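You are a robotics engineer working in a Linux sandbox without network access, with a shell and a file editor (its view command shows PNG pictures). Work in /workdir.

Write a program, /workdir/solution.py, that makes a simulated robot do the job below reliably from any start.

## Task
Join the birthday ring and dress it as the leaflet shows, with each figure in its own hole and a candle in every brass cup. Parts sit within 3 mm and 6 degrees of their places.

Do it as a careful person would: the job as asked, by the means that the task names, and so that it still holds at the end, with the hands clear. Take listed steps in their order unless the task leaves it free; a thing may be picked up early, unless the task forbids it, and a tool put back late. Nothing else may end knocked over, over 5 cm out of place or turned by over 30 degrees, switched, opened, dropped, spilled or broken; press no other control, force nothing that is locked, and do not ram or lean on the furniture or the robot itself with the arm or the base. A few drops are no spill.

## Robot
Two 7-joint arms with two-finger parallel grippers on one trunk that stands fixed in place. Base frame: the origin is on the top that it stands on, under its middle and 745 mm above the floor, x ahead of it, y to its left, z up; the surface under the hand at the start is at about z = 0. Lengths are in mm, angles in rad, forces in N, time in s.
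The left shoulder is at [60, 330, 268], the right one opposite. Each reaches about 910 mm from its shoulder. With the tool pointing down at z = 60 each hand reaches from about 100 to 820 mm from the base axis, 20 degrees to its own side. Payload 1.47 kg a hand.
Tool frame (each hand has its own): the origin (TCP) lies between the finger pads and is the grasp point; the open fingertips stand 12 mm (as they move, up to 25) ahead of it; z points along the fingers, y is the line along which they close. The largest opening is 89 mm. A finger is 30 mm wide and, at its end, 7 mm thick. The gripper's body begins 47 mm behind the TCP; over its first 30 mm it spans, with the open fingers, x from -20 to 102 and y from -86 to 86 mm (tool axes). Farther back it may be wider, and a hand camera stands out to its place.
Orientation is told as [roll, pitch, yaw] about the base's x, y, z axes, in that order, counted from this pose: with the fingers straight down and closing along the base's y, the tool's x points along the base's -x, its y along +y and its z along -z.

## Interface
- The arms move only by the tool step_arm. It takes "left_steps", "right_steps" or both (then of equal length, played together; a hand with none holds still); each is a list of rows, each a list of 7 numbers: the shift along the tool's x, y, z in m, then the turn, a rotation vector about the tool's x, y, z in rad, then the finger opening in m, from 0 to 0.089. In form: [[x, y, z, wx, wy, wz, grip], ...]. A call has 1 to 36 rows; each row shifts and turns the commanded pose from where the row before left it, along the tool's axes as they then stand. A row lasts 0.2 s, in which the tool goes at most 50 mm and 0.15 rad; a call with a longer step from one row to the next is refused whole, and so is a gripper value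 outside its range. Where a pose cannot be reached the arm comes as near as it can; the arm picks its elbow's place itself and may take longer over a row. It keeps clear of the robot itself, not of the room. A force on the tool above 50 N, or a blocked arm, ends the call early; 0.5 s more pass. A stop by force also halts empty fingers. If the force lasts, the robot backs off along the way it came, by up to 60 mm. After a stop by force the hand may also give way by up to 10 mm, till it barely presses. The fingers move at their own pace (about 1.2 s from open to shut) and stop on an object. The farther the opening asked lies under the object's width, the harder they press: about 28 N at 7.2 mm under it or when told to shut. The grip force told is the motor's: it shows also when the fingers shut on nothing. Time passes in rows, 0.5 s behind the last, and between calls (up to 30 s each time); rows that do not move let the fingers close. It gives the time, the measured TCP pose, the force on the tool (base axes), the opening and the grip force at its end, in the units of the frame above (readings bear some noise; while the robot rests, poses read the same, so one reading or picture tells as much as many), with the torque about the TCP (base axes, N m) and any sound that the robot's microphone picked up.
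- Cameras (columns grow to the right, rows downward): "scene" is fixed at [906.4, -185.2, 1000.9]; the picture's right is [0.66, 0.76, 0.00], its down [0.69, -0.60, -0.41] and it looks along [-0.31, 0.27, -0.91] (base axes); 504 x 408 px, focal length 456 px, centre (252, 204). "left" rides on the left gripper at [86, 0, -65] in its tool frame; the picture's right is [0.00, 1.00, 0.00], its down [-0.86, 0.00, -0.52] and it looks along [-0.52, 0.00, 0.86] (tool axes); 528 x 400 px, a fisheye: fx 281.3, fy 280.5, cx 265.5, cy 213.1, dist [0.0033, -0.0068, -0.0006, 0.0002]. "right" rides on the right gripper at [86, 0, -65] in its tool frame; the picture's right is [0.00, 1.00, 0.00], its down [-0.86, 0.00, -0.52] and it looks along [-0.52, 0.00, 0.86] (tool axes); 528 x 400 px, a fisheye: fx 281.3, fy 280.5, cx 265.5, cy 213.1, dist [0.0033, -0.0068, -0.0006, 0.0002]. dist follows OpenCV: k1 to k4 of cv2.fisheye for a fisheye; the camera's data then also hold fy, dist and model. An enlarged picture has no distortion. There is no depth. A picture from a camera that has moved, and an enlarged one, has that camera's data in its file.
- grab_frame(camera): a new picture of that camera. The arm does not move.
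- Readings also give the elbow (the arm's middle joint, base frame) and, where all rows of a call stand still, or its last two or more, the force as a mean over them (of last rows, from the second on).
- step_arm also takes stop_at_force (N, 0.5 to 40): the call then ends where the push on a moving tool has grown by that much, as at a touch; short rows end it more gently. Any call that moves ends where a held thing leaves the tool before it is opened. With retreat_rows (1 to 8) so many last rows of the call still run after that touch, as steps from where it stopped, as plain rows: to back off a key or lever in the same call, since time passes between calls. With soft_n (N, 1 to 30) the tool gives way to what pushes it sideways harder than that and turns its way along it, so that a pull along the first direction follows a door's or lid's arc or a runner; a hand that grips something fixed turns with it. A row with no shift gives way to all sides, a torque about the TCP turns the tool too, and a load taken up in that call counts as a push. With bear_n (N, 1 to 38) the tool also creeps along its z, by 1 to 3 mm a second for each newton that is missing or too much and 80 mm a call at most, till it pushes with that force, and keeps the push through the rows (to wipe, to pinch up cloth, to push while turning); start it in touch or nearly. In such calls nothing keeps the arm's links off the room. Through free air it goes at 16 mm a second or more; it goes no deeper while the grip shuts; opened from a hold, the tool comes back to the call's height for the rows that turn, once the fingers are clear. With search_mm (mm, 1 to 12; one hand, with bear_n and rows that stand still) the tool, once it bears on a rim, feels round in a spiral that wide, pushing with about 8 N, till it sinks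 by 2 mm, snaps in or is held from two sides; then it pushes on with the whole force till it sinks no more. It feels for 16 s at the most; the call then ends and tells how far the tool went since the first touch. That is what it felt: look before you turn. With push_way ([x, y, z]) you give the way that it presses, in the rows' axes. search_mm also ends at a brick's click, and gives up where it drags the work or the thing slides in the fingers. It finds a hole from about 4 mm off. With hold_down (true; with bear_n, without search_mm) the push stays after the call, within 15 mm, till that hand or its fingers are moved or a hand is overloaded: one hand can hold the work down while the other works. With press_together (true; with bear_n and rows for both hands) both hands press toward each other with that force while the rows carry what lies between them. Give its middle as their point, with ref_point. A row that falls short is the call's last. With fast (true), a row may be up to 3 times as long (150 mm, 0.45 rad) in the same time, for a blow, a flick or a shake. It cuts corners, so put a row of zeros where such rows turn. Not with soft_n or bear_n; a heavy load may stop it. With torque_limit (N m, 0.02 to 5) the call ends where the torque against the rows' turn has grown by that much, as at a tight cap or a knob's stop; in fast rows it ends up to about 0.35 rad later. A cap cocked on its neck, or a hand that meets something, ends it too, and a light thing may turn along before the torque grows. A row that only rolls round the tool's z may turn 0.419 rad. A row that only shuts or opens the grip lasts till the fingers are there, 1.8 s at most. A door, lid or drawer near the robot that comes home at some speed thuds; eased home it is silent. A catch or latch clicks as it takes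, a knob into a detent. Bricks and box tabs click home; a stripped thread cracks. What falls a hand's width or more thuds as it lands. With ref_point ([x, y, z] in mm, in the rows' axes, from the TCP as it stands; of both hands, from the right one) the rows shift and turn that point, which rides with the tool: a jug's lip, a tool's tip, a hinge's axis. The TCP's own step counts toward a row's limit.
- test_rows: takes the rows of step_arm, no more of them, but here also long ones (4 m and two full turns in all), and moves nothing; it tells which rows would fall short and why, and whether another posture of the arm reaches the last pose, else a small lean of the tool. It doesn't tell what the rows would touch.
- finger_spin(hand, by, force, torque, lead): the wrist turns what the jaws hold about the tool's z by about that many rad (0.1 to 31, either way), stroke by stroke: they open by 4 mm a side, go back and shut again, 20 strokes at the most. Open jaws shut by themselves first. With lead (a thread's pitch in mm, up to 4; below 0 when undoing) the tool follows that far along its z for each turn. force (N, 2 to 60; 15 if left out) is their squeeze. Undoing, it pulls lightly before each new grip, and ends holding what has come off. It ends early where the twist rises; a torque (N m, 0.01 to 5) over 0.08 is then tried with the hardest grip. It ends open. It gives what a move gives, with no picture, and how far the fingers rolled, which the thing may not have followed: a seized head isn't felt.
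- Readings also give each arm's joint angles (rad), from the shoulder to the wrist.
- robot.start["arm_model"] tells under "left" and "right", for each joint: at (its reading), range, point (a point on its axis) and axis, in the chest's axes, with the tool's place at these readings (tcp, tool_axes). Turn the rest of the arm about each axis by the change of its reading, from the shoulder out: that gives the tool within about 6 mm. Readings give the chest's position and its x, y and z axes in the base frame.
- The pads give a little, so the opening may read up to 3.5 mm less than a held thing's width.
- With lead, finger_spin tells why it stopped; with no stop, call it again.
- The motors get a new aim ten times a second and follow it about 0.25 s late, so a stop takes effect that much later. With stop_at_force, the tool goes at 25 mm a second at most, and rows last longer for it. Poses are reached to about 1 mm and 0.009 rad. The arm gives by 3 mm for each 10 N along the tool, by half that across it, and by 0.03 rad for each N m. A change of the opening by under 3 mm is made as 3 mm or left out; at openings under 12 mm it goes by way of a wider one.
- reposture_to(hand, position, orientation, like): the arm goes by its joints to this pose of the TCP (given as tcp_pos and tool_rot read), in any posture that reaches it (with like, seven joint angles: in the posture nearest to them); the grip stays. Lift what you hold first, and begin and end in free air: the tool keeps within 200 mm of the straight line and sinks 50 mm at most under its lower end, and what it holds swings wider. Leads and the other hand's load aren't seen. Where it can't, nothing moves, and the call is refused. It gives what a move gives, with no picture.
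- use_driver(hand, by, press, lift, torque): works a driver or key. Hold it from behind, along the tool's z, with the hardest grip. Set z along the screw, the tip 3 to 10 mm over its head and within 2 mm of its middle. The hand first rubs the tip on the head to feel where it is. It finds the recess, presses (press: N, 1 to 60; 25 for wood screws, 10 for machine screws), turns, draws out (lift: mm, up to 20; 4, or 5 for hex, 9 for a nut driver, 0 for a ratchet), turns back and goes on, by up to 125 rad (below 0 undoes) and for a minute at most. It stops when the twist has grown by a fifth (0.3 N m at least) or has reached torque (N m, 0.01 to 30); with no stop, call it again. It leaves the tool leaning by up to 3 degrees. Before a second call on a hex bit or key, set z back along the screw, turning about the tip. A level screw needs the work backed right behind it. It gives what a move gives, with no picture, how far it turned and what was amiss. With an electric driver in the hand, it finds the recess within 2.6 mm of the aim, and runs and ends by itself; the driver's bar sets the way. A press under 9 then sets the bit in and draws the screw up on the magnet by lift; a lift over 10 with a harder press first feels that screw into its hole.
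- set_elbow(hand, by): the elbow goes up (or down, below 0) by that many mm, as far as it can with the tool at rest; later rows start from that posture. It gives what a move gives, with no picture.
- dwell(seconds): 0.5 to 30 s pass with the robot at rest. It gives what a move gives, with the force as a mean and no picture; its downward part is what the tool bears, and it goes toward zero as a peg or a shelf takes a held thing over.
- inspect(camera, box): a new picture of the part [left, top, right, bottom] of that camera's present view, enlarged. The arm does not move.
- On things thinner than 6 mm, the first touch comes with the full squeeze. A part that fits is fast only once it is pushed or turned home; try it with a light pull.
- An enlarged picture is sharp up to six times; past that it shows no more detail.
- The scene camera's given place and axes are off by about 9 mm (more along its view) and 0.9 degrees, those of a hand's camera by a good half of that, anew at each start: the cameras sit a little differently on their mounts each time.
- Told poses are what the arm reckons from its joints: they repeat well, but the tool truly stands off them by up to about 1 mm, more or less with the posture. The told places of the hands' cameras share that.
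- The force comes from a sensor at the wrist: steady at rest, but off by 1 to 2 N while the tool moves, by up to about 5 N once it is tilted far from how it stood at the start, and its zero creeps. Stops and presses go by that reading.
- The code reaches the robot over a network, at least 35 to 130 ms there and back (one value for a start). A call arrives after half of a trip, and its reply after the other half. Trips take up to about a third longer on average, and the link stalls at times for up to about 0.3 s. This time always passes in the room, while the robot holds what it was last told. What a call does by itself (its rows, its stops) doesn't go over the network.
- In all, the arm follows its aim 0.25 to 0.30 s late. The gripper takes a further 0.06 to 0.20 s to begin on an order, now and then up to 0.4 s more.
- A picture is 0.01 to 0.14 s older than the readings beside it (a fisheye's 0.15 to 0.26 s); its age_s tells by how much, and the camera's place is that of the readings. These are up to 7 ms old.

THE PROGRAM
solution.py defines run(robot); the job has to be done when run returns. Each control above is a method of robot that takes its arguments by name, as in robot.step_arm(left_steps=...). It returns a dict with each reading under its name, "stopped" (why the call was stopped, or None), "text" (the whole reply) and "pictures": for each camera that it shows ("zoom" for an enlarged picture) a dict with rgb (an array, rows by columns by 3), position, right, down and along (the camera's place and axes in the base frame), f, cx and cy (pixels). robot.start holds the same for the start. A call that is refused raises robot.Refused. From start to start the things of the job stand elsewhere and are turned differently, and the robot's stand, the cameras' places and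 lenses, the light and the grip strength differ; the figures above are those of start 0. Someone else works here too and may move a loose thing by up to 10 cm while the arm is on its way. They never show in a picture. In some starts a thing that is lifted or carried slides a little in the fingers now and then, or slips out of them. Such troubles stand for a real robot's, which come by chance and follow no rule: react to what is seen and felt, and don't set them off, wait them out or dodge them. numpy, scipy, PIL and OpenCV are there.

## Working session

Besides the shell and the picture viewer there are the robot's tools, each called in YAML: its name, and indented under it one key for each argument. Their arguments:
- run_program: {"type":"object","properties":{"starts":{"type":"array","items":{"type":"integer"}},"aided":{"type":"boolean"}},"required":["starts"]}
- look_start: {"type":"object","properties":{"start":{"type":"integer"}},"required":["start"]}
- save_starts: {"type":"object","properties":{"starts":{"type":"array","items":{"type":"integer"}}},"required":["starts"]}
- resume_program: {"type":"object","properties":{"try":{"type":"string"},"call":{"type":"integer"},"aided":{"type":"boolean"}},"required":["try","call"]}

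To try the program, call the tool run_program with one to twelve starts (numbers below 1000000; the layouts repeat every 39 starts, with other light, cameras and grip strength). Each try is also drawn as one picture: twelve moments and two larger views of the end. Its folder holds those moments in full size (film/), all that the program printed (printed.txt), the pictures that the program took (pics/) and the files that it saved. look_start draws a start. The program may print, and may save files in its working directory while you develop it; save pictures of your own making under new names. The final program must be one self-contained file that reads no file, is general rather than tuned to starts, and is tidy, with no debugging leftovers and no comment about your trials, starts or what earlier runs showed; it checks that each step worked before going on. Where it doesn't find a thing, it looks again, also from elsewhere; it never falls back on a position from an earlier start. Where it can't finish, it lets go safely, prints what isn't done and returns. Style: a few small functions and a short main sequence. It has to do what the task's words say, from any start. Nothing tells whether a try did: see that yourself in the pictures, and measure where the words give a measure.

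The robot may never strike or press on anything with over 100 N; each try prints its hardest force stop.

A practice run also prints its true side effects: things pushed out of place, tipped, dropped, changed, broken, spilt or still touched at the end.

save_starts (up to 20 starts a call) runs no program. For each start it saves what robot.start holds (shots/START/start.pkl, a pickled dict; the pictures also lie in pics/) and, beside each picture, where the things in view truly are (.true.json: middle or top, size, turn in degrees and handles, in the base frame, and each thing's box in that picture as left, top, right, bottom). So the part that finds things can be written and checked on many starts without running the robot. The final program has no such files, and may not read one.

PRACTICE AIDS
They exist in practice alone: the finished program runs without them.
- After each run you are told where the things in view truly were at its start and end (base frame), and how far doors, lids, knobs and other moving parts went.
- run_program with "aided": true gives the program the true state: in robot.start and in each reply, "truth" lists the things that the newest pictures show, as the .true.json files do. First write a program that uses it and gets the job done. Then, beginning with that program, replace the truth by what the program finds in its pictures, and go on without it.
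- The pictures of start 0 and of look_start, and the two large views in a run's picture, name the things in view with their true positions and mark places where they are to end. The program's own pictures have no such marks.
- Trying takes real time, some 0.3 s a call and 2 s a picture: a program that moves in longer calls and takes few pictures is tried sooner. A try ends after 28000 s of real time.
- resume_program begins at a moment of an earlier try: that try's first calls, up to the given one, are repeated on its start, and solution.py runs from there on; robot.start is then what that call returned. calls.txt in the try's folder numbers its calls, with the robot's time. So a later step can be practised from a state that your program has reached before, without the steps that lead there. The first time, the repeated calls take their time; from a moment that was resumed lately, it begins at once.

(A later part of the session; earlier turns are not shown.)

run_program:
  starts: [39,40,43,46,52,56,58,59,65,66,71,77]
  aided: true

```text
start 39: the program ran to its end; ended at 1987 s after 877 calls; force stops 0; side effects: none; picture: runs/020_start39/film.png
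truly, at the start (base frame, mm): yellow ring quarter middle [519.0, -265.0, 19.0], turned 90.0 degrees; red ring quarter middle [637.0, -156.0, 19.0], turned -149.0 degrees; blue ring quarter middle [424.0, -265.0, 19.0], turned 90.0 degrees; brass candle cup middle [666.0, 254.0, 23.0], turned 33.0 degrees; brass candle cup middle [448.0, 301.0, 23.0], turned 177.0 degrees; brass candle cup middle [477.0, 195.0, 23.0], turned 135.0 degrees; brass candle cup middle [512.0, 309.0, 23.0], turned -33.0 degrees; birthday candle middle [420.0, 94.0, 49.0], turned 90.0 degrees; birthday candle middle [420.0, 148.0, 49.0], turned 90.0 degrees; birthday candle middle [420.0, 202.0, 49.0], turned 90.0 degrees; birthday candle middle [420.0, 256.0, 49.0], turned 90.0 degrees; turned toadstool figure middle [560.0, 200.0, 31.0], turned -143.0 degrees; turned fir figure middle [519.0, 32.0, 44.0], turned 47.0 degrees; turned acorn figure middle [598.0, 345.0, 30.0], turned -127.0 degrees; turned gnome figure middle [646.0, 157.0, 45.0], turned -55.0 degrees; green ring quarter middle [425.0, -50.0, 19.0], turned 90.0 degrees
truly, at the end (base frame, mm): yellow ring quarter middle [495.0, -120.0, 19.0], turned -179.0 degrees; red ring quarter middle [566.0, -49.0, 19.0], turned -91.0 degrees; blue ring quarter middle [496.0, 22.0, 19.0], turned 1.0 degrees; brass candle cup middle [526.0, 25.0, 31.0], turned 54.0 degrees; brass candle cup middle [465.0, -123.0, 31.0], turned 158.0 degrees; brass candle cup middle [422.0, -19.0, 31.0], turned 113.0 degrees; brass candle cup middle [568.0, -80.0, 31.0], turned -64.0 degrees; birthday candle middle [422.0, -19.0, 71.0], turned 75.0 degrees; birthday candle middle [465.0, -123.0, 71.0], turned 45.0 degrees; birthday candle middle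 [568.0, -80.0, 71.0], turned 67.0 degrees; birthday candle middle [526.0, 25.0, 71.0], turned 130.0 degrees; turned toadstool figure middle [423.0, -80.0, 46.0], turned -106.0 degrees; turned fir figure middle [525.0, -123.0, 52.0], turned 30.0 degrees; turned acorn figure middle [569.0, -19.0, 47.0], turned 165.0 degrees; turned gnome figure middle [466.0, 24.0, 53.0], turned -97.0 degrees
Setback: the blue has slipped.
Setback: the cup has slipped.

start 40: the program ran to its end; ended at 1664 s after 746 calls; force stops 0; side effects: none; picture: runs/020_start40/film.png
truly, at the start (base frame, mm): yellow ring quarter middle [469.0, -215.0, 19.0], turned 90.0 degrees; red ring quarter middle [600.0, -296.0, 19.0], turned 125.0 degrees; blue ring quarter middle [374.0, -215.0, 19.0], turned 90.0 degrees; brass candle cup middle [626.0, -170.0, 23.0], turned 0.0 degrees; brass candle cup middle [508.0, 249.0, 23.0], turned 101.0 degrees; brass candle cup middle [511.0, 382.0, 14.0], turned 93.0 degrees; brass candle cup middle [409.0, 395.0, 13.0], turned 38.0 degrees; birthday candle middle [370.0, 144.0, 49.0], turned 90.0 degrees; birthday candle middle [370.0, 198.0, 49.0], turned 90.0 degrees; birthday candle middle [370.0, 252.0, 49.0], turned 90.0 degrees; birthday candle middle [370.0, 306.0, 49.0], turned 90.0 degrees; turned toadstool figure middle [460.0, 252.0, 40.0], turned 90.0 degrees; turned fir figure middle [627.0, 70.0, 44.0], turned -101.0 degrees; turned acorn figure middle [427.0, 314.0, 39.0], turned 157.0 degrees; turned gnome figure middle [487.0, 330.0, 45.0], turned 100.0 degrees; birthday ring leaflet middle [181.0, -41.0, 133.0], turned 97.0 degrees
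truly, at the end (base frame, mm): yellow ring quarter middle [446.0, -71.0, 19.0], turned 179.0 degrees; red ring quarter middle [517.0, -1.0, 19.0], turned -91.0 degrees; blue ring quarter middle [447.0, 71.0, 19.0], turned -1.0 degrees; brass candle cup middle [416.0, -73.0, 31.0], turned 49.0 degrees; brass candle cup middle [373.0, 31.0, 31.0], turned 68.0 degrees; brass candle cup middle [519.0, -32.0, 31.0], turned 21.0 degrees; brass candle cup middle [478.0, 73.0, 31.0], turned 126.0 degrees; birthday candle middle [373.0, 31.0, 71.0], turned 70.0 degrees; birthday candle middle [416.0, -73.0, 71.0], turned 49.0 degrees; birthday candle middle [519.0, -32.0, 71.0], turned 41.0 degrees; birthday candle middle [479.0, 73.0, 71.0], turned 142.0 degrees; turned toadstool figure middle [374.0, -30.0, 46.0], turned 68.0 degrees; turned fir figure middle [477.0, -74.0, 52.0], turned -128.0 degrees; turned acorn figure middle [520.0, 29.0, 47.0], turned 147.0 degrees; turned gnome figure middle [418.0, 74.0, 53.0], turned 68.0 degrees
Setback: no camera gets a view of the spot.
Setback: there is no way to set the toadstool down.

start 43: the program ran to its end; ended at 1511 s after 521 calls; force stops 0; side effects: none; picture: runs/020_start43/film.png
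truly, at the start (base frame, mm): yellow ring quarter middle [618.0, -384.0, 19.0], turned 105.0 degrees; red ring quarter middle [734.0, -362.0, 18.0], turned -92.0 degrees; blue ring quarter middle [474.0, -365.0, 19.0], turned 90.0 degrees; brass candle cup middle [676.0, -60.0, 23.0], turned 7.0 degrees; brass candle cup middle [625.0, 116.0, 24.0], turned 1.0 degrees; brass candle cup middle [560.0, 243.0, 14.0], turned -40.0 degrees; brass candle cup middle [702.0, 57.0, 23.0], turned -105.0 degrees; birthday candle middle [470.0, -6.0, 49.0], turned 90.0 degrees; birthday candle middle [470.0, 48.0, 49.0], turned 90.0 degrees; birthday candle middle [470.0, 102.0, 49.0], turned 90.0 degrees; birthday candle middle [470.0, 156.0, 49.0], turned 90.0 degrees; turned toadstool figure middle [560.0, 102.0, 40.0], turned 90.0 degrees; turned fir figure middle [489.0, -256.0, 44.0], turned 156.0 degrees; turned acorn figure middle [497.0, 209.0, 39.0], turned -178.0 degrees; turned gnome figure middle [733.0, 167.0, 17.0], turned -123.0 degrees; birthday ring leaflet middle [287.0, -168.0, 133.0], turned 87.0 degrees
truly, at the end (base frame, mm): yellow ring quarter middle [547.0, -220.0, 19.0], turned -179.0 degrees; red ring quarter middle [734.0, -362.0, 18.0], turned -92.0 degrees; blue ring quarter middle [474.0, -365.0, 19.0], turned 90.0 degrees; brass candle cup middle [690.0, 281.0, 14.0], turned 64.0 degrees; brass candle cup middle [625.0, 116.0, 24.0], turned 1.0 degrees; brass candle cup middle [560.0, 243.0, 14.0], turned -40.0 degrees; brass candle cup middle [702.0, 57.0, 23.0], turned -105.0 degrees; birthday candle middle [470.0, -6.0, 49.0], turned 90.0 degrees; birthday candle middle [470.0, 48.0, 49.0], turned 90.0 degrees; birthday candle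 middle [470.0, 102.0, 49.0], turned 90.0 degrees; birthday candle middle [470.0, 156.0, 49.0], turned 90.0 degrees; turned toadstool figure middle [560.0, 102.0, 40.0], turned 90.0 degrees; turned fir figure middle [439.0, 306.0, 35.0], turned 151.0 degrees; turned acorn figure middle [497.0, 209.0, 39.0], turned -178.0 degrees; turned gnome figure middle [733.0, 167.0, 17.0], turned -123.0 degrees; birthday ring kit board middle [575.0, -150.0, 12.0], turned 90.0 degrees
Setback: there is no way to set the fir down.
Setback: there is no way to take the red.
Setback: there is no way to take the red.
Setback: there is no way to take the red.
Setback: there is no way to take the red.
Setback: there is no way to take the red.

start 46: the program ran to its end; ended at 2061 s after 900 calls; force stops 0; side effects: none; picture: runs/020_start46/film.png
truly, at the start (base frame, mm): yellow ring quarter middle [579.0, -303.0, 19.0], turned 97.0 degrees; red ring quarter middle [721.0, -24.0, 19.0], turned -125.0 degrees; blue ring quarter middle [436.0, -242.0, 19.0], turned -99.0 degrees; brass candle cup middle [744.0, 133.0, 13.0], turned 81.0 degrees; brass candle cup middle [699.0, 247.0, 23.0], turned 71.0 degrees; brass candle cup middle [681.0, 303.0, 23.0], turned 100.0 degrees; brass candle cup middle [570.0, 332.0, 24.0], turned 168.0 degrees; birthday candle middle [470.0, 144.0, 49.0], turned 90.0 degrees; birthday candle middle [470.0, 198.0, 49.0], turned 90.0 degrees; birthday candle middle [470.0, 252.0, 49.0], turned 90.0 degrees; birthday candle middle [470.0, 306.0, 49.0], turned 90.0 degrees; turned toadstool figure middle [486.0, 364.0, 38.0], turned -27.0 degrees; turned fir figure middle [624.0, 91.0, 23.0], turned 46.0 degrees; turned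 acorn figure middle [633.0, 378.0, 30.0], turned 58.0 degrees; turned gnome figure middle [566.0, 403.0, 36.0], turned -76.0 degrees; green ring quarter middle [475.0, 0.0, 19.0], turned 90.0 degrees
truly, at the end (base frame, mm): yellow ring quarter middle [546.0, -72.0, 19.0], turned 179.0 degrees; red ring quarter middle [617.0, -2.0, 19.0], turned -90.0 degrees; blue ring quarter middle [546.0, 70.0, 19.0], turned -2.0 degrees; brass candle cup middle [473.0, 31.0, 31.0], turned -8.0 degrees; brass candle cup middle [515.0, -73.0, 31.0], turned 17.0 degrees; brass candle cup middle [619.0, -32.0, 31.0], turned 48.0 degrees; brass candle cup middle [577.0, 71.0, 31.0], turned 116.0 degrees; birthday candle middle [473.0, 32.0, 71.0], turned 77.0 degrees; birthday candle middle [516.0, -73.0, 71.0], turned 35.0 degrees; birthday candle middle [619.0, -33.0, 71.0], turned 33.0 degrees; birthday candle middle [577.0, 71.0, 71.0], turned 65.0 degrees; turned toadstool figure middle [472.0, -29.0, 46.0], turned -72.0 degrees; turned fir figure middle [576.0, -75.0, 52.0], turned 50.0 degrees; turned acorn figure middle [620.0, 28.0, 47.0], turned -7.0 degrees; turned gnome figure middle [516.0, 73.0, 53.0], turned -140.0 degrees
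Setback: there is no way to set the cup down.
Setback: the fir has slipped.
Setback: the fir has slipped.

start 52: the program ran to its end; ended at 1900 s after 854 calls; force stops 0; side effects: none; picture: runs/020_start52/film.png
truly, at the start (base frame, mm): yellow ring quarter middle [469.0, -265.0, 19.0], turned 90.0 degrees; red ring quarter middle [610.0, -240.0, 19.0], turned 35.0 degrees; blue ring quarter middle [364.0, -324.0, 19.0], turned 69.0 degrees; brass candle cup middle [626.0, 85.0, 23.0], turned -31.0 degrees; brass candle cup middle [506.0, 145.0, 23.0], turned 121.0 degrees; brass candle cup middle [601.0, 259.0, 23.0], turned 111.0 degrees; brass candle cup middle [597.0, 319.0, 23.0], turned -98.0 degrees; birthday candle middle [370.0, 94.0, 49.0], turned 90.0 degrees; birthday candle middle [370.0, 148.0, 49.0], turned 90.0 degrees; birthday candle middle [370.0, 202.0, 49.0], turned 90.0 degrees; birthday candle middle [370.0, 256.0, 49.0], turned 90.0 degrees; turned toadstool figure middle [410.0, 348.0, 29.0], turned 113.0 degrees; turned fir figure middle [287.0, 53.0, 28.0], turned 96.0 degrees; turned acorn figure middle [493.0, 291.0, 39.0], turned -93.0 degrees; turned gnome figure middle [408.0, 146.0, 45.0], turned 92.0 degrees; green ring quarter middle [375.0, -50.0, 19.0], turned 90.0 degrees
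truly, at the end (base frame, mm): yellow ring quarter middle [444.0, -120.0, 19.0], turned 180.0 degrees; red ring quarter middle [515.0, -51.0, 19.0], turned -90.0 degrees; blue ring quarter middle [445.0, 20.0, 19.0], turned -1.0 degrees; brass candle cup middle [414.0, -122.0, 31.0], turned -91.0 degrees; brass candle cup middle [371.0, -20.0, 31.0], turned 85.0 degrees; brass candle cup middle [518.0, -81.0, 31.0], turned 52.0 degrees; brass candle cup middle [476.0, 23.0, 31.0], turned -159.0 degrees; birthday candle middle [371.0, -20.0, 71.0], turned 73.0 degrees; birthday candle middle [414.0, -122.0, 71.0], turned 135.0 degrees; birthday candle middle [518.0, -81.0, 71.0], turned 101.0 degrees; birthday candle middle [476.0, 23.0, 71.0], turned 87.0 degrees; turned toadstool figure middle [371.0, -80.0, 46.0], turned 115.0 degrees; turned fir figure middle [474.0, -123.0, 52.0], turned 82.0 degrees; turned acorn figure middle [518.0, -21.0, 47.0], turned -175.0 degrees; turned gnome figure middle [415.0, 23.0, 53.0], turned 82.0 degrees
Setback: the fir has slipped.
Setback: the acorn is not where it was.

start 56: the program ran to its end; ended at 1556 s after 718 calls; force stops 0; side effects: none; picture: runs/020_start56/film.png
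truly, at the start (base frame, mm): yellow ring quarter middle [564.0, -266.0, 19.0], turned 80.0 degrees; red ring quarter middle [721.0, -244.0, 19.0], turned 96.0 degrees; blue ring quarter middle [474.0, -215.0, 19.0], turned 90.0 degrees; brass candle cup middle [746.0, 237.0, 13.0], turned 85.0 degrees; brass candle cup middle [610.0, 223.0, 23.0], turned -123.0 degrees; brass candle cup middle [703.0, 291.0, 23.0], turned -11.0 degrees; brass candle cup middle [615.0, 290.0, 23.0], turned 147.0 degrees; birthday candle middle [470.0, 144.0, 49.0], turned 90.0 degrees; birthday candle middle [470.0, 198.0, 49.0], turned 90.0 degrees; birthday candle middle [470.0, 252.0, 49.0], turned 90.0 degrees; birthday candle middle [470.0, 306.0, 49.0], turned 90.0 degrees; turned toadstool figure middle [522.0, 267.0, 38.0], turned 135.0 degrees; turned fir figure middle [658.0, 66.0, 44.0], turned 133.0 degrees; turned acorn figure middle [652.0, 353.0, 39.0], turned 151.0 degrees; turned gnome figure middle [552.0, 427.0, 12.0], turned -5.0 degrees; birthday ring leaflet middle [279.0, 26.0, 133.0], turned 94.0 degrees
truly, at the end (base frame, mm): yellow ring quarter middle [545.0, -69.0, 19.0], turned 180.0 degrees; red ring quarter middle [615.0, 2.0, 19.0], turned -90.0 degrees; blue ring quarter middle [545.0, 72.0, 19.0], turned 0.0 degrees; brass candle cup middle [575.0, 75.0, 31.0], turned -125.0 degrees; brass candle cup middle [472.0, 33.0, 31.0], turned -159.0 degrees; brass candle cup middle [618.0, -28.0, 31.0], turned -66.0 degrees; brass candle cup middle [515.0, -71.0, 31.0], turned 111.0 degrees; birthday candle middle [472.0, 34.0, 71.0], turned 82.0 degrees; birthday candle middle [515.0, -72.0, 71.0], turned 77.0 degrees; birthday candle middle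 [618.0, -28.0, 71.0], turned 37.0 degrees; birthday candle middle [575.0, 74.0, 71.0], turned 48.0 degrees; turned toadstool figure middle [471.0, -28.0, 46.0], turned 102.0 degrees; turned fir figure middle [575.0, -72.0, 52.0], turned 111.0 degrees; turned acorn figure middle [618.0, 32.0, 47.0], turned 96.0 degrees; turned gnome figure middle [515.0, 75.0, 53.0], turned 96.0 degrees
Setback: the red has slipped.

start 58: the program ran to its end; ended at 1819 s after 807 calls; force stops 0; side effects: none; picture: runs/020_start58/film.png
truly, at the start (base frame, mm): yellow ring quarter middle [519.0, -265.0, 19.0], turned 90.0 degrees; red ring quarter middle [686.0, -278.0, 18.0], turned 70.0 degrees; blue ring quarter middle [409.0, -218.0, 19.0], turned -123.0 degrees; brass candle cup middle [711.0, -31.0, 14.0], turned -85.0 degrees; brass candle cup middle [652.0, 198.0, 23.0], turned 80.0 degrees; brass candle cup middle [535.0, 158.0, 24.0], turned -144.0 degrees; brass candle cup middle [650.0, 334.0, 14.0], turned 53.0 degrees; birthday candle middle [420.0, 94.0, 49.0], turned 90.0 degrees; birthday candle middle [420.0, 148.0, 49.0], turned 90.0 degrees; birthday candle middle [420.0, 202.0, 49.0], turned 90.0 degrees; birthday candle middle [420.0, 256.0, 49.0], turned 90.0 degrees; turned toadstool figure middle [514.0, 334.0, 29.0], turned 96.0 degrees; turned fir figure middle [668.0, -96.0, 44.0], turned -149.0 degrees; turned acorn figure middle [466.0, 352.0, 14.0], turned 14.0 degrees; turned gnome figure middle [551.0, 267.0, 45.0], turned 149.0 degrees; birthday ring leaflet middle [229.0, -40.0, 133.0], turned 91.0 degrees
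truly, at the end (base frame, mm): yellow ring quarter middle [494.0, -125.0, 19.0], turned 179.0 degrees; red ring quarter middle [566.0, -56.0, 19.0], turned -91.0 degrees; blue ring quarter middle [496.0, 15.0, 19.0], turned 0.0 degrees; brass candle cup middle [526.0, 18.0, 31.0], turned 112.0 degrees; brass candle cup middle [463.0, -128.0, 31.0], turned 7.0 degrees; brass candle cup middle [423.0, -24.0, 31.0], turned -166.0 degrees; brass candle cup middle [568.0, -87.0, 31.0], turned -6.0 degrees; birthday candle middle [423.0, -24.0, 71.0], turned 82.0 degrees; birthday candle middle [463.0, -128.0, 71.0], turned 54.0 degrees; birthday candle middle [569.0, -87.0, 71.0], turned 98.0 degrees; birthday candle middle [526.0, 18.0, 71.0], turned 132.0 degrees; turned toadstool figure middle [421.0, -85.0, 46.0], turned 37.0 degrees; turned fir figure middle [525.0, -128.0, 52.0], turned 171.0 degrees; turned acorn figure middle [569.0, -26.0, 47.0], turned -39.0 degrees; turned gnome figure middle [466.0, 18.0, 53.0], turned 165.0 degrees
Setback: the yellow is not where it was.

start 59: the program ran to its end; ended at 1531 s after 542 calls; force stops 0; side effects: none; picture: runs/020_start59/film.png
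truly, at the start (base frame, mm): yellow ring quarter middle [698.0, -457.0, 19.0], turned 41.0 degrees; red ring quarter middle [706.0, -266.0, 19.0], turned 48.0 degrees; blue ring quarter middle [472.0, -338.0, 19.0], turned 60.0 degrees; brass candle cup middle [763.0, -145.0, 14.0], turned 68.0 degrees; brass candle cup middle [687.0, 250.0, 14.0], turned 26.0 degrees; brass candle cup middle [696.0, 49.0, 23.0], turned 168.0 degrees; brass candle cup middle [596.0, 229.0, 14.0], turned -52.0 degrees; birthday candle middle [470.0, -6.0, 49.0], turned 90.0 degrees; birthday candle middle [470.0, 48.0, 49.0], turned 90.0 degrees; birthday candle middle [470.0, 102.0, 49.0], turned 90.0 degrees; birthday candle middle [470.0, 156.0, 49.0], turned 90.0 degrees; turned toadstool figure middle [594.0, 135.0, 38.0], turned 124.0 degrees; turned fir figure middle [587.0, 25.0, 31.0], turned -121.0 degrees; turned acorn figure middle [698.0, 102.0, 39.0], turned -48.0 degrees; turned gnome figure middle [528.0, 270.0, 12.0], turned 163.0 degrees; birthday ring leaflet middle [278.0, -117.0, 133.0], turned 93.0 degrees
truly, at the end (base frame, mm): yellow ring quarter middle [547.0, -221.0, 19.0], turned -180.0 degrees; red ring quarter middle [617.0, -150.0, 19.0], turned -90.0 degrees; blue ring quarter middle [546.0, -80.0, 19.0], turned 0.0 degrees; brass candle cup middle [763.0, -145.0, 14.0], turned 68.0 degrees; brass candle cup middle [687.0, 250.0, 14.0], turned 26.0 degrees; brass candle cup middle [473.0, -121.0, 31.0], turned 122.0 degrees; brass candle cup middle [596.0, 229.0, 14.0], turned -52.0 degrees; birthday candle middle [470.0, -6.0, 49.0], turned 90.0 degrees; birthday candle middle [470.0, 48.0, 49.0], turned 90.0 degrees; birthday candle middle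 [470.0, 102.0, 49.0], turned 90.0 degrees; birthday candle middle [470.0, 156.0, 49.0], turned 90.0 degrees; turned toadstool figure middle [594.0, 135.0, 38.0], turned 124.0 degrees; turned fir figure middle [587.0, 25.0, 31.0], turned -121.0 degrees; turned acorn figure middle [698.0, 102.0, 39.0], turned -48.0 degrees; turned gnome figure middle [528.0, 270.0, 12.0], turned 163.0 degrees; birthday ring kit board middle [575.0, -150.0, 12.0], turned 90.0 degrees
Setback: there is no way to set the red down.
Setback: there is no way to take the cup.
Setback: there is no way to take the cup.
Setback: there is no way to take the cup.
Setback: there is no way to take the cup.
Setback: there is no way to take the cup.

start 65: the program ran to its end; ended at 2014 s after 899 calls; force stops 0; side effects: none; picture: runs/020_start65/film.png
truly, at the start (base frame, mm): yellow ring quarter middle [469.0, -265.0, 19.0], turned 90.0 degrees; red ring quarter middle [598.0, -309.0, 19.0], turned -81.0 degrees; blue ring quarter middle [341.0, -365.0, 19.0], turned -41.0 degrees; brass candle cup middle [640.0, -116.0, 14.0], turned 11.0 degrees; brass candle cup middle [397.0, 329.0, 14.0], turned -137.0 degrees; brass candle cup middle [459.0, 333.0, 14.0], turned 97.0 degrees; brass candle cup middle [593.0, 336.0, 14.0], turned 123.0 degrees; birthday candle middle [370.0, 94.0, 49.0], turned 90.0 degrees; birthday candle middle [369.0, 147.0, 49.0], turned 91.0 degrees; birthday candle middle [370.0, 202.0, 49.0], turned 90.0 degrees; birthday candle middle [370.0, 256.0, 49.0], turned 90.0 degrees; turned toadstool figure middle [504.0, 184.0, 38.0], turned 179.0 degrees; turned fir figure middle [481.0, 60.0, 44.0], turned 125.0 degrees; turned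 acorn figure middle [419.0, 224.0, 39.0], turned 68.0 degrees; turned gnome figure middle [395.0, 159.0, 29.0], turned -1.0 degrees; green ring quarter middle [375.0, -50.0, 19.0], turned 90.0 degrees
truly, at the end (base frame, mm): yellow ring quarter middle [448.0, -121.0, 19.0], turned -180.0 degrees; red ring quarter middle [519.0, -50.0, 19.0], turned -90.0 degrees; blue ring quarter middle [448.0, 21.0, 19.0], turned 0.0 degrees; brass candle cup middle [374.0, -20.0, 31.0], turned 67.0 degrees; brass candle cup middle [417.0, -124.0, 31.0], turned -166.0 degrees; brass candle cup middle [521.0, -81.0, 31.0], turned 51.0 degrees; brass candle cup middle [478.0, 24.0, 31.0], turned 53.0 degrees; birthday candle middle [374.0, -20.0, 71.0], turned 79.0 degrees; birthday candle middle [521.0, -81.0, 71.0], turned 102.0 degrees; birthday candle middle [478.0, 24.0, 71.0], turned 105.0 degrees; birthday candle middle [418.0, -125.0, 71.0], turned 63.0 degrees; turned toadstool figure middle [374.0, -81.0, 46.0], turned 139.0 degrees; turned fir figure middle [478.0, -124.0, 52.0], turned 98.0 degrees; turned acorn figure middle [522.0, -20.0, 47.0], turned 25.0 degrees; turned gnome figure middle [418.0, 23.0, 53.0], turned -67.0 degrees
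Setback: there is no way to set the gnome down.

start 66: the program ran to its end; ended at 2141 s after 861 calls; force stops 0; side effects: none; picture: runs/020_start66/film.png
truly, at the start (base frame, mm): yellow ring quarter middle [569.0, -165.0, 19.0], turned 90.0 degrees; red ring quarter middle [700.0, -73.0, 19.0], turned -150.0 degrees; blue ring quarter middle [459.0, -191.0, 19.0], turned -107.0 degrees; brass candle cup middle [718.0, 406.0, 23.0], turned -47.0 degrees; brass candle cup middle [618.0, 337.0, 23.0], turned -84.0 degrees; brass candle cup middle [555.0, 432.0, 14.0], turned -65.0 degrees; brass candle cup middle [703.0, 256.0, 23.0], turned -159.0 degrees; birthday candle middle [470.0, 194.0, 49.0], turned 90.0 degrees; birthday candle middle [470.0, 248.0, 49.0], turned 90.0 degrees; birthday candle middle [470.0, 302.0, 49.0], turned 90.0 degrees; birthday candle middle [470.0, 356.0, 49.0], turned 90.0 degrees; turned toadstool figure middle [638.0, 450.0, 29.0], turned 50.0 degrees; turned fir figure middle [360.0, 334.0, 14.0], turned 73.0 degrees; turned acorn figure middle [492.0, 391.0, 39.0], turned 8.0 degrees; turned gnome figure middle [562.0, 414.0, 34.0], turned 141.0 degrees; birthday ring leaflet middle [289.0, 53.0, 133.0], turned 89.0 degrees
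truly, at the end (base frame, mm): yellow ring quarter middle [546.0, -20.0, 19.0], turned -180.0 degrees; red ring quarter middle [615.0, 51.0, 19.0], turned -89.0 degrees; blue ring quarter middle [543.0, 121.0, 19.0], turned 0.0 degrees; brass candle cup middle [618.0, 20.0, 31.0], turned -116.0 degrees; brass candle cup middle [515.0, -23.0, 31.0], turned -150.0 degrees; brass candle cup middle [574.0, 123.0, 31.0], turned -110.0 degrees; brass candle cup middle [470.0, 80.0, 31.0], turned 154.0 degrees; birthday candle middle [470.0, 194.0, 49.0], turned 90.0 degrees; birthday candle middle [579.0, -376.0, 40.0], turned -13.0 degrees; birthday candle middle [677.0, -382.0, 40.0], turned 34.0 degrees; birthday candle middle [497.0, 450.0, 40.0], turned -28.0 degrees; turned toadstool figure middle [472.0, 19.0, 46.0], turned -39.0 degrees; turned fir figure middle [360.0, 334.0, 14.0], turned 73.0 degrees; turned acorn figure middle [578.0, 449.0, 30.0], turned 113.0 degrees; turned gnome figure middle [666.0, 521.0, 12.0], turned -103.0 degrees; birthday ring leaflet middle [289.0, 53.0, 133.0], turned 89.0 degrees
Setback: there is no way to take the cup.
Setback: there is no way to set the candle down.
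Setback: there is no way to take the fir.
Setback: there is no way to take the fir.
Setback: there is no way to take the fir.
Setback: there is no way to take the fir.
Setback: there is no way to take the fir.

start 71: the program ran to its end; ended at 2009 s after 807 calls; force stops 0; side effects: none; picture: runs/020_start71/film.png
truly, at the start (base frame, mm): yellow ring quarter middle [449.0, -295.0, 19.0], turned 21.0 degrees; red ring quarter middle [673.0, -294.0, 19.0], turned -38.0 degrees; blue ring quarter middle [633.0, -54.0, 19.0], turned -150.0 degrees; brass candle cup middle [655.0, 209.0, 23.0], turned -104.0 degrees; brass candle cup middle [461.0, 156.0, 23.0], turned 90.0 degrees; brass candle cup middle [539.0, 309.0, 23.0], turned 102.0 degrees; brass candle cup middle [447.0, 311.0, 23.0], turned -64.0 degrees; birthday candle middle [420.0, 94.0, 49.0], turned 90.0 degrees; birthday candle middle [420.0, 148.0, 49.0], turned 90.0 degrees; birthday candle middle [420.0, 202.0, 49.0], turned 90.0 degrees; birthday candle middle [420.0, 256.0, 49.0], turned 90.0 degrees; turned toadstool figure middle [554.0, 233.0, 38.0], turned -22.0 degrees; turned fir figure middle [333.0, -202.0, 26.0], turned 110.0 degrees; turned acorn figure middle [648.0, 289.0, 39.0], turned 6.0 degrees; turned gnome figure middle [544.0, 148.0, 45.0], turned 62.0 degrees; green ring quarter middle [425.0, -50.0, 19.0], turned 90.0 degrees
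truly, at the end (base frame, mm): yellow ring quarter middle [497.0, -120.0, 19.0], turned 179.0 degrees; red ring quarter middle [567.0, -50.0, 19.0], turned -90.0 degrees; blue ring quarter middle [496.0, 21.0, 19.0], turned -1.0 degrees; brass candle cup middle [467.0, -123.0, 31.0], turned -173.0 degrees; brass candle cup middle [424.0, -19.0, 31.0], turned 77.0 degrees; brass candle cup middle [570.0, -81.0, 31.0], turned 73.0 degrees; brass candle cup middle [527.0, 23.0, 31.0], turned -91.0 degrees; birthday candle middle [420.0, 94.0, 49.0], turned 90.0 degrees; birthday candle middle [420.0, 148.0, 49.0], turned 90.0 degrees; birthday candle middle [420.0, 202.0, 49.0], turned 90.0 degrees; birthday candle middle [453.0, 391.0, 40.0], turned 125.0 degrees; turned toadstool figure middle [424.0, -80.0, 46.0], turned -80.0 degrees; turned fir figure middle [333.0, -202.0, 26.0], turned 110.0 degrees; turned acorn figure middle [648.0, 289.0, 39.0], turned 7.0 degrees; turned gnome figure middle [544.0, 148.0, 45.0], turned 62.0 degrees; green ring quarter middle [426.0, -49.0, 19.0], turned 90.0 degrees
Setback: there is no way to take the fir.
Setback: there is no way to take the fir.
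Setback: there is no way to take the fir.
Setback: there is no way to take the fir.
Setback: there is no way to take the fir.
Setback: there is no way to take the fir.
Setback: there is no way to take the fir.

start 77: the program ran to its end; ended at 1804 s after 834 calls; force stops 0; side effects: none; picture: runs/020_start77/film.png
truly, at the start (base frame, mm): yellow ring quarter middle [604.0, -308.0, 19.0], turned -112.0 degrees; red ring quarter middle [634.0, -108.0, 18.0], turned -109.0 degrees; blue ring quarter middle [386.0, -267.0, 19.0], turned 14.0 degrees; brass candle cup middle [488.0, 52.0, 23.0], turned 153.0 degrees; brass candle cup middle [550.0, 198.0, 25.0], turned 90.0 degrees; brass candle cup middle [414.0, 302.0, 23.0], turned -104.0 degrees; brass candle cup middle [524.0, 254.0, 24.0], turned 154.0 degrees; birthday candle middle [370.0, 144.0, 49.0], turned 90.0 degrees; birthday candle middle [370.0, 198.0, 49.0], turned 90.0 degrees; birthday candle middle [370.0, 252.0, 49.0], turned 90.0 degrees; birthday candle middle [370.0, 306.0, 49.0], turned 90.0 degrees; turned toadstool figure middle [460.0, 252.0, 40.0], turned 90.0 degrees; turned fir figure middle [614.0, 256.0, 44.0], turned -135.0 degrees; turned acorn figure middle [545.0, 361.0, 39.0], turned 126.0 degrees; turned gnome figure middle [473.0, 430.0, 12.0], turned 88.0 degrees; green ring quarter middle [375.0, 0.0, 19.0], turned 90.0 degrees
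truly, at the end (base frame, mm): yellow ring quarter middle [446.0, -71.0, 19.0], turned 180.0 degrees; red ring quarter middle [516.0, -1.0, 19.0], turned -91.0 degrees; blue ring quarter middle [447.0, 70.0, 19.0], turned 0.0 degrees; brass candle cup middle [477.0, 72.0, 31.0], turned 171.0 degrees; brass candle cup middle [373.0, 29.0, 31.0], turned 45.0 degrees; brass candle cup middle [519.0, -31.0, 31.0], turned -69.0 degrees; brass candle cup middle [416.0, -74.0, 31.0], turned 114.0 degrees; birthday candle middle [373.0, 29.0, 71.0], turned 88.0 degrees; birthday candle middle [416.0, -74.0, 71.0], turned 117.0 degrees; birthday candle middle [519.0, -31.0, 71.0], turned 159.0 degrees; birthday candle middle [477.0, 73.0, 71.0], turned 134.0 degrees; turned toadstool figure middle [372.0, -31.0, 46.0], turned 54.0 degrees; turned fir figure middle [476.0, -74.0, 52.0], turned 172.0 degrees; turned acorn figure middle [519.0, 29.0, 47.0], turned 87.0 degrees; turned gnome figure middle [416.0, 73.0, 53.0], turned 74.0 degrees
Setback: the gnome does not come into line with its place.
```

```bash
cd /workdir && ls && wc -l src/*.py && cat lg.sh sb.sh
```

```text
body.py
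build.sh
dev.py
dev_collect.py
dev_rest.py
dev_trace.py
ds.py
e1.py
e10.py
e11.py
e12.py
e13.py
e14.py
e15.py
e16.py
e17.py
e18.py
e19.py
e2.py
e20.py
e21.py
e22.py
e23.py
e24.py
e25.py
e26.py
e27.py
e28.py
e28b.py
e28c.py
e28d.py
e29.py
e3.py
e30.py
e31.py
e32.py
e33.py
e34.py
e4.py
e5.py
e6.py
e7.py
e8.py
e9.py
edit.py
lg.sh
lib0.py
off.py
pics
rp.py
runs
sb.sh
shots
solution.py
src
start0
sv.py
tmp
tools_sheet.py
truth.py
vis0.py
  210 src/a_model.py
  228 src/b_hand.py
  232 src/c_see.py
   93 src/d_find.py
  237 src/e_table.py
  298 src/f_work.py
 1298 total
#!/bin/bash
# lg.sh run from to : compact log
sed -E "s/stopped: stopped in (row [0-9]+) \((left|right) hand\): the force on the tool changed by as much as was asked[^[]*/touch \1 /; s/step_arm //; s/\{'stop_at_force': ([0-9.]+)\}/g\1/; s/\{'bear_n': ([0-9.]+)\} stopped: None/bear\1/; s/ true tilt / T/; s/, /,/g; s/  +/ /g; s/-0\.0([],])/0\1/g; s/\b0\.0([],])/0\1/g" runs/$1/log.txt | sed -n "${2:-1},${3:-\$}p" | cut -c1-${W:-170}
#!/bin/bash
# sb.sh run before starts... : setbacks with context
r=$1; b=$2; shift; shift
for s in "$@"; do echo "#### $s"; ./lg.sh ${r}_start$s | grep -n -B$b 'SETBACK\|END\|CAPPED' | awk '!(/no way there/ && c++>1)' | grep -v '^--' | sed -E 's/^([0-9]+)[-:] ?[0-9]+ /\1 /' | head -${N:-40} | cut -c1-${W:-160}; done
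```

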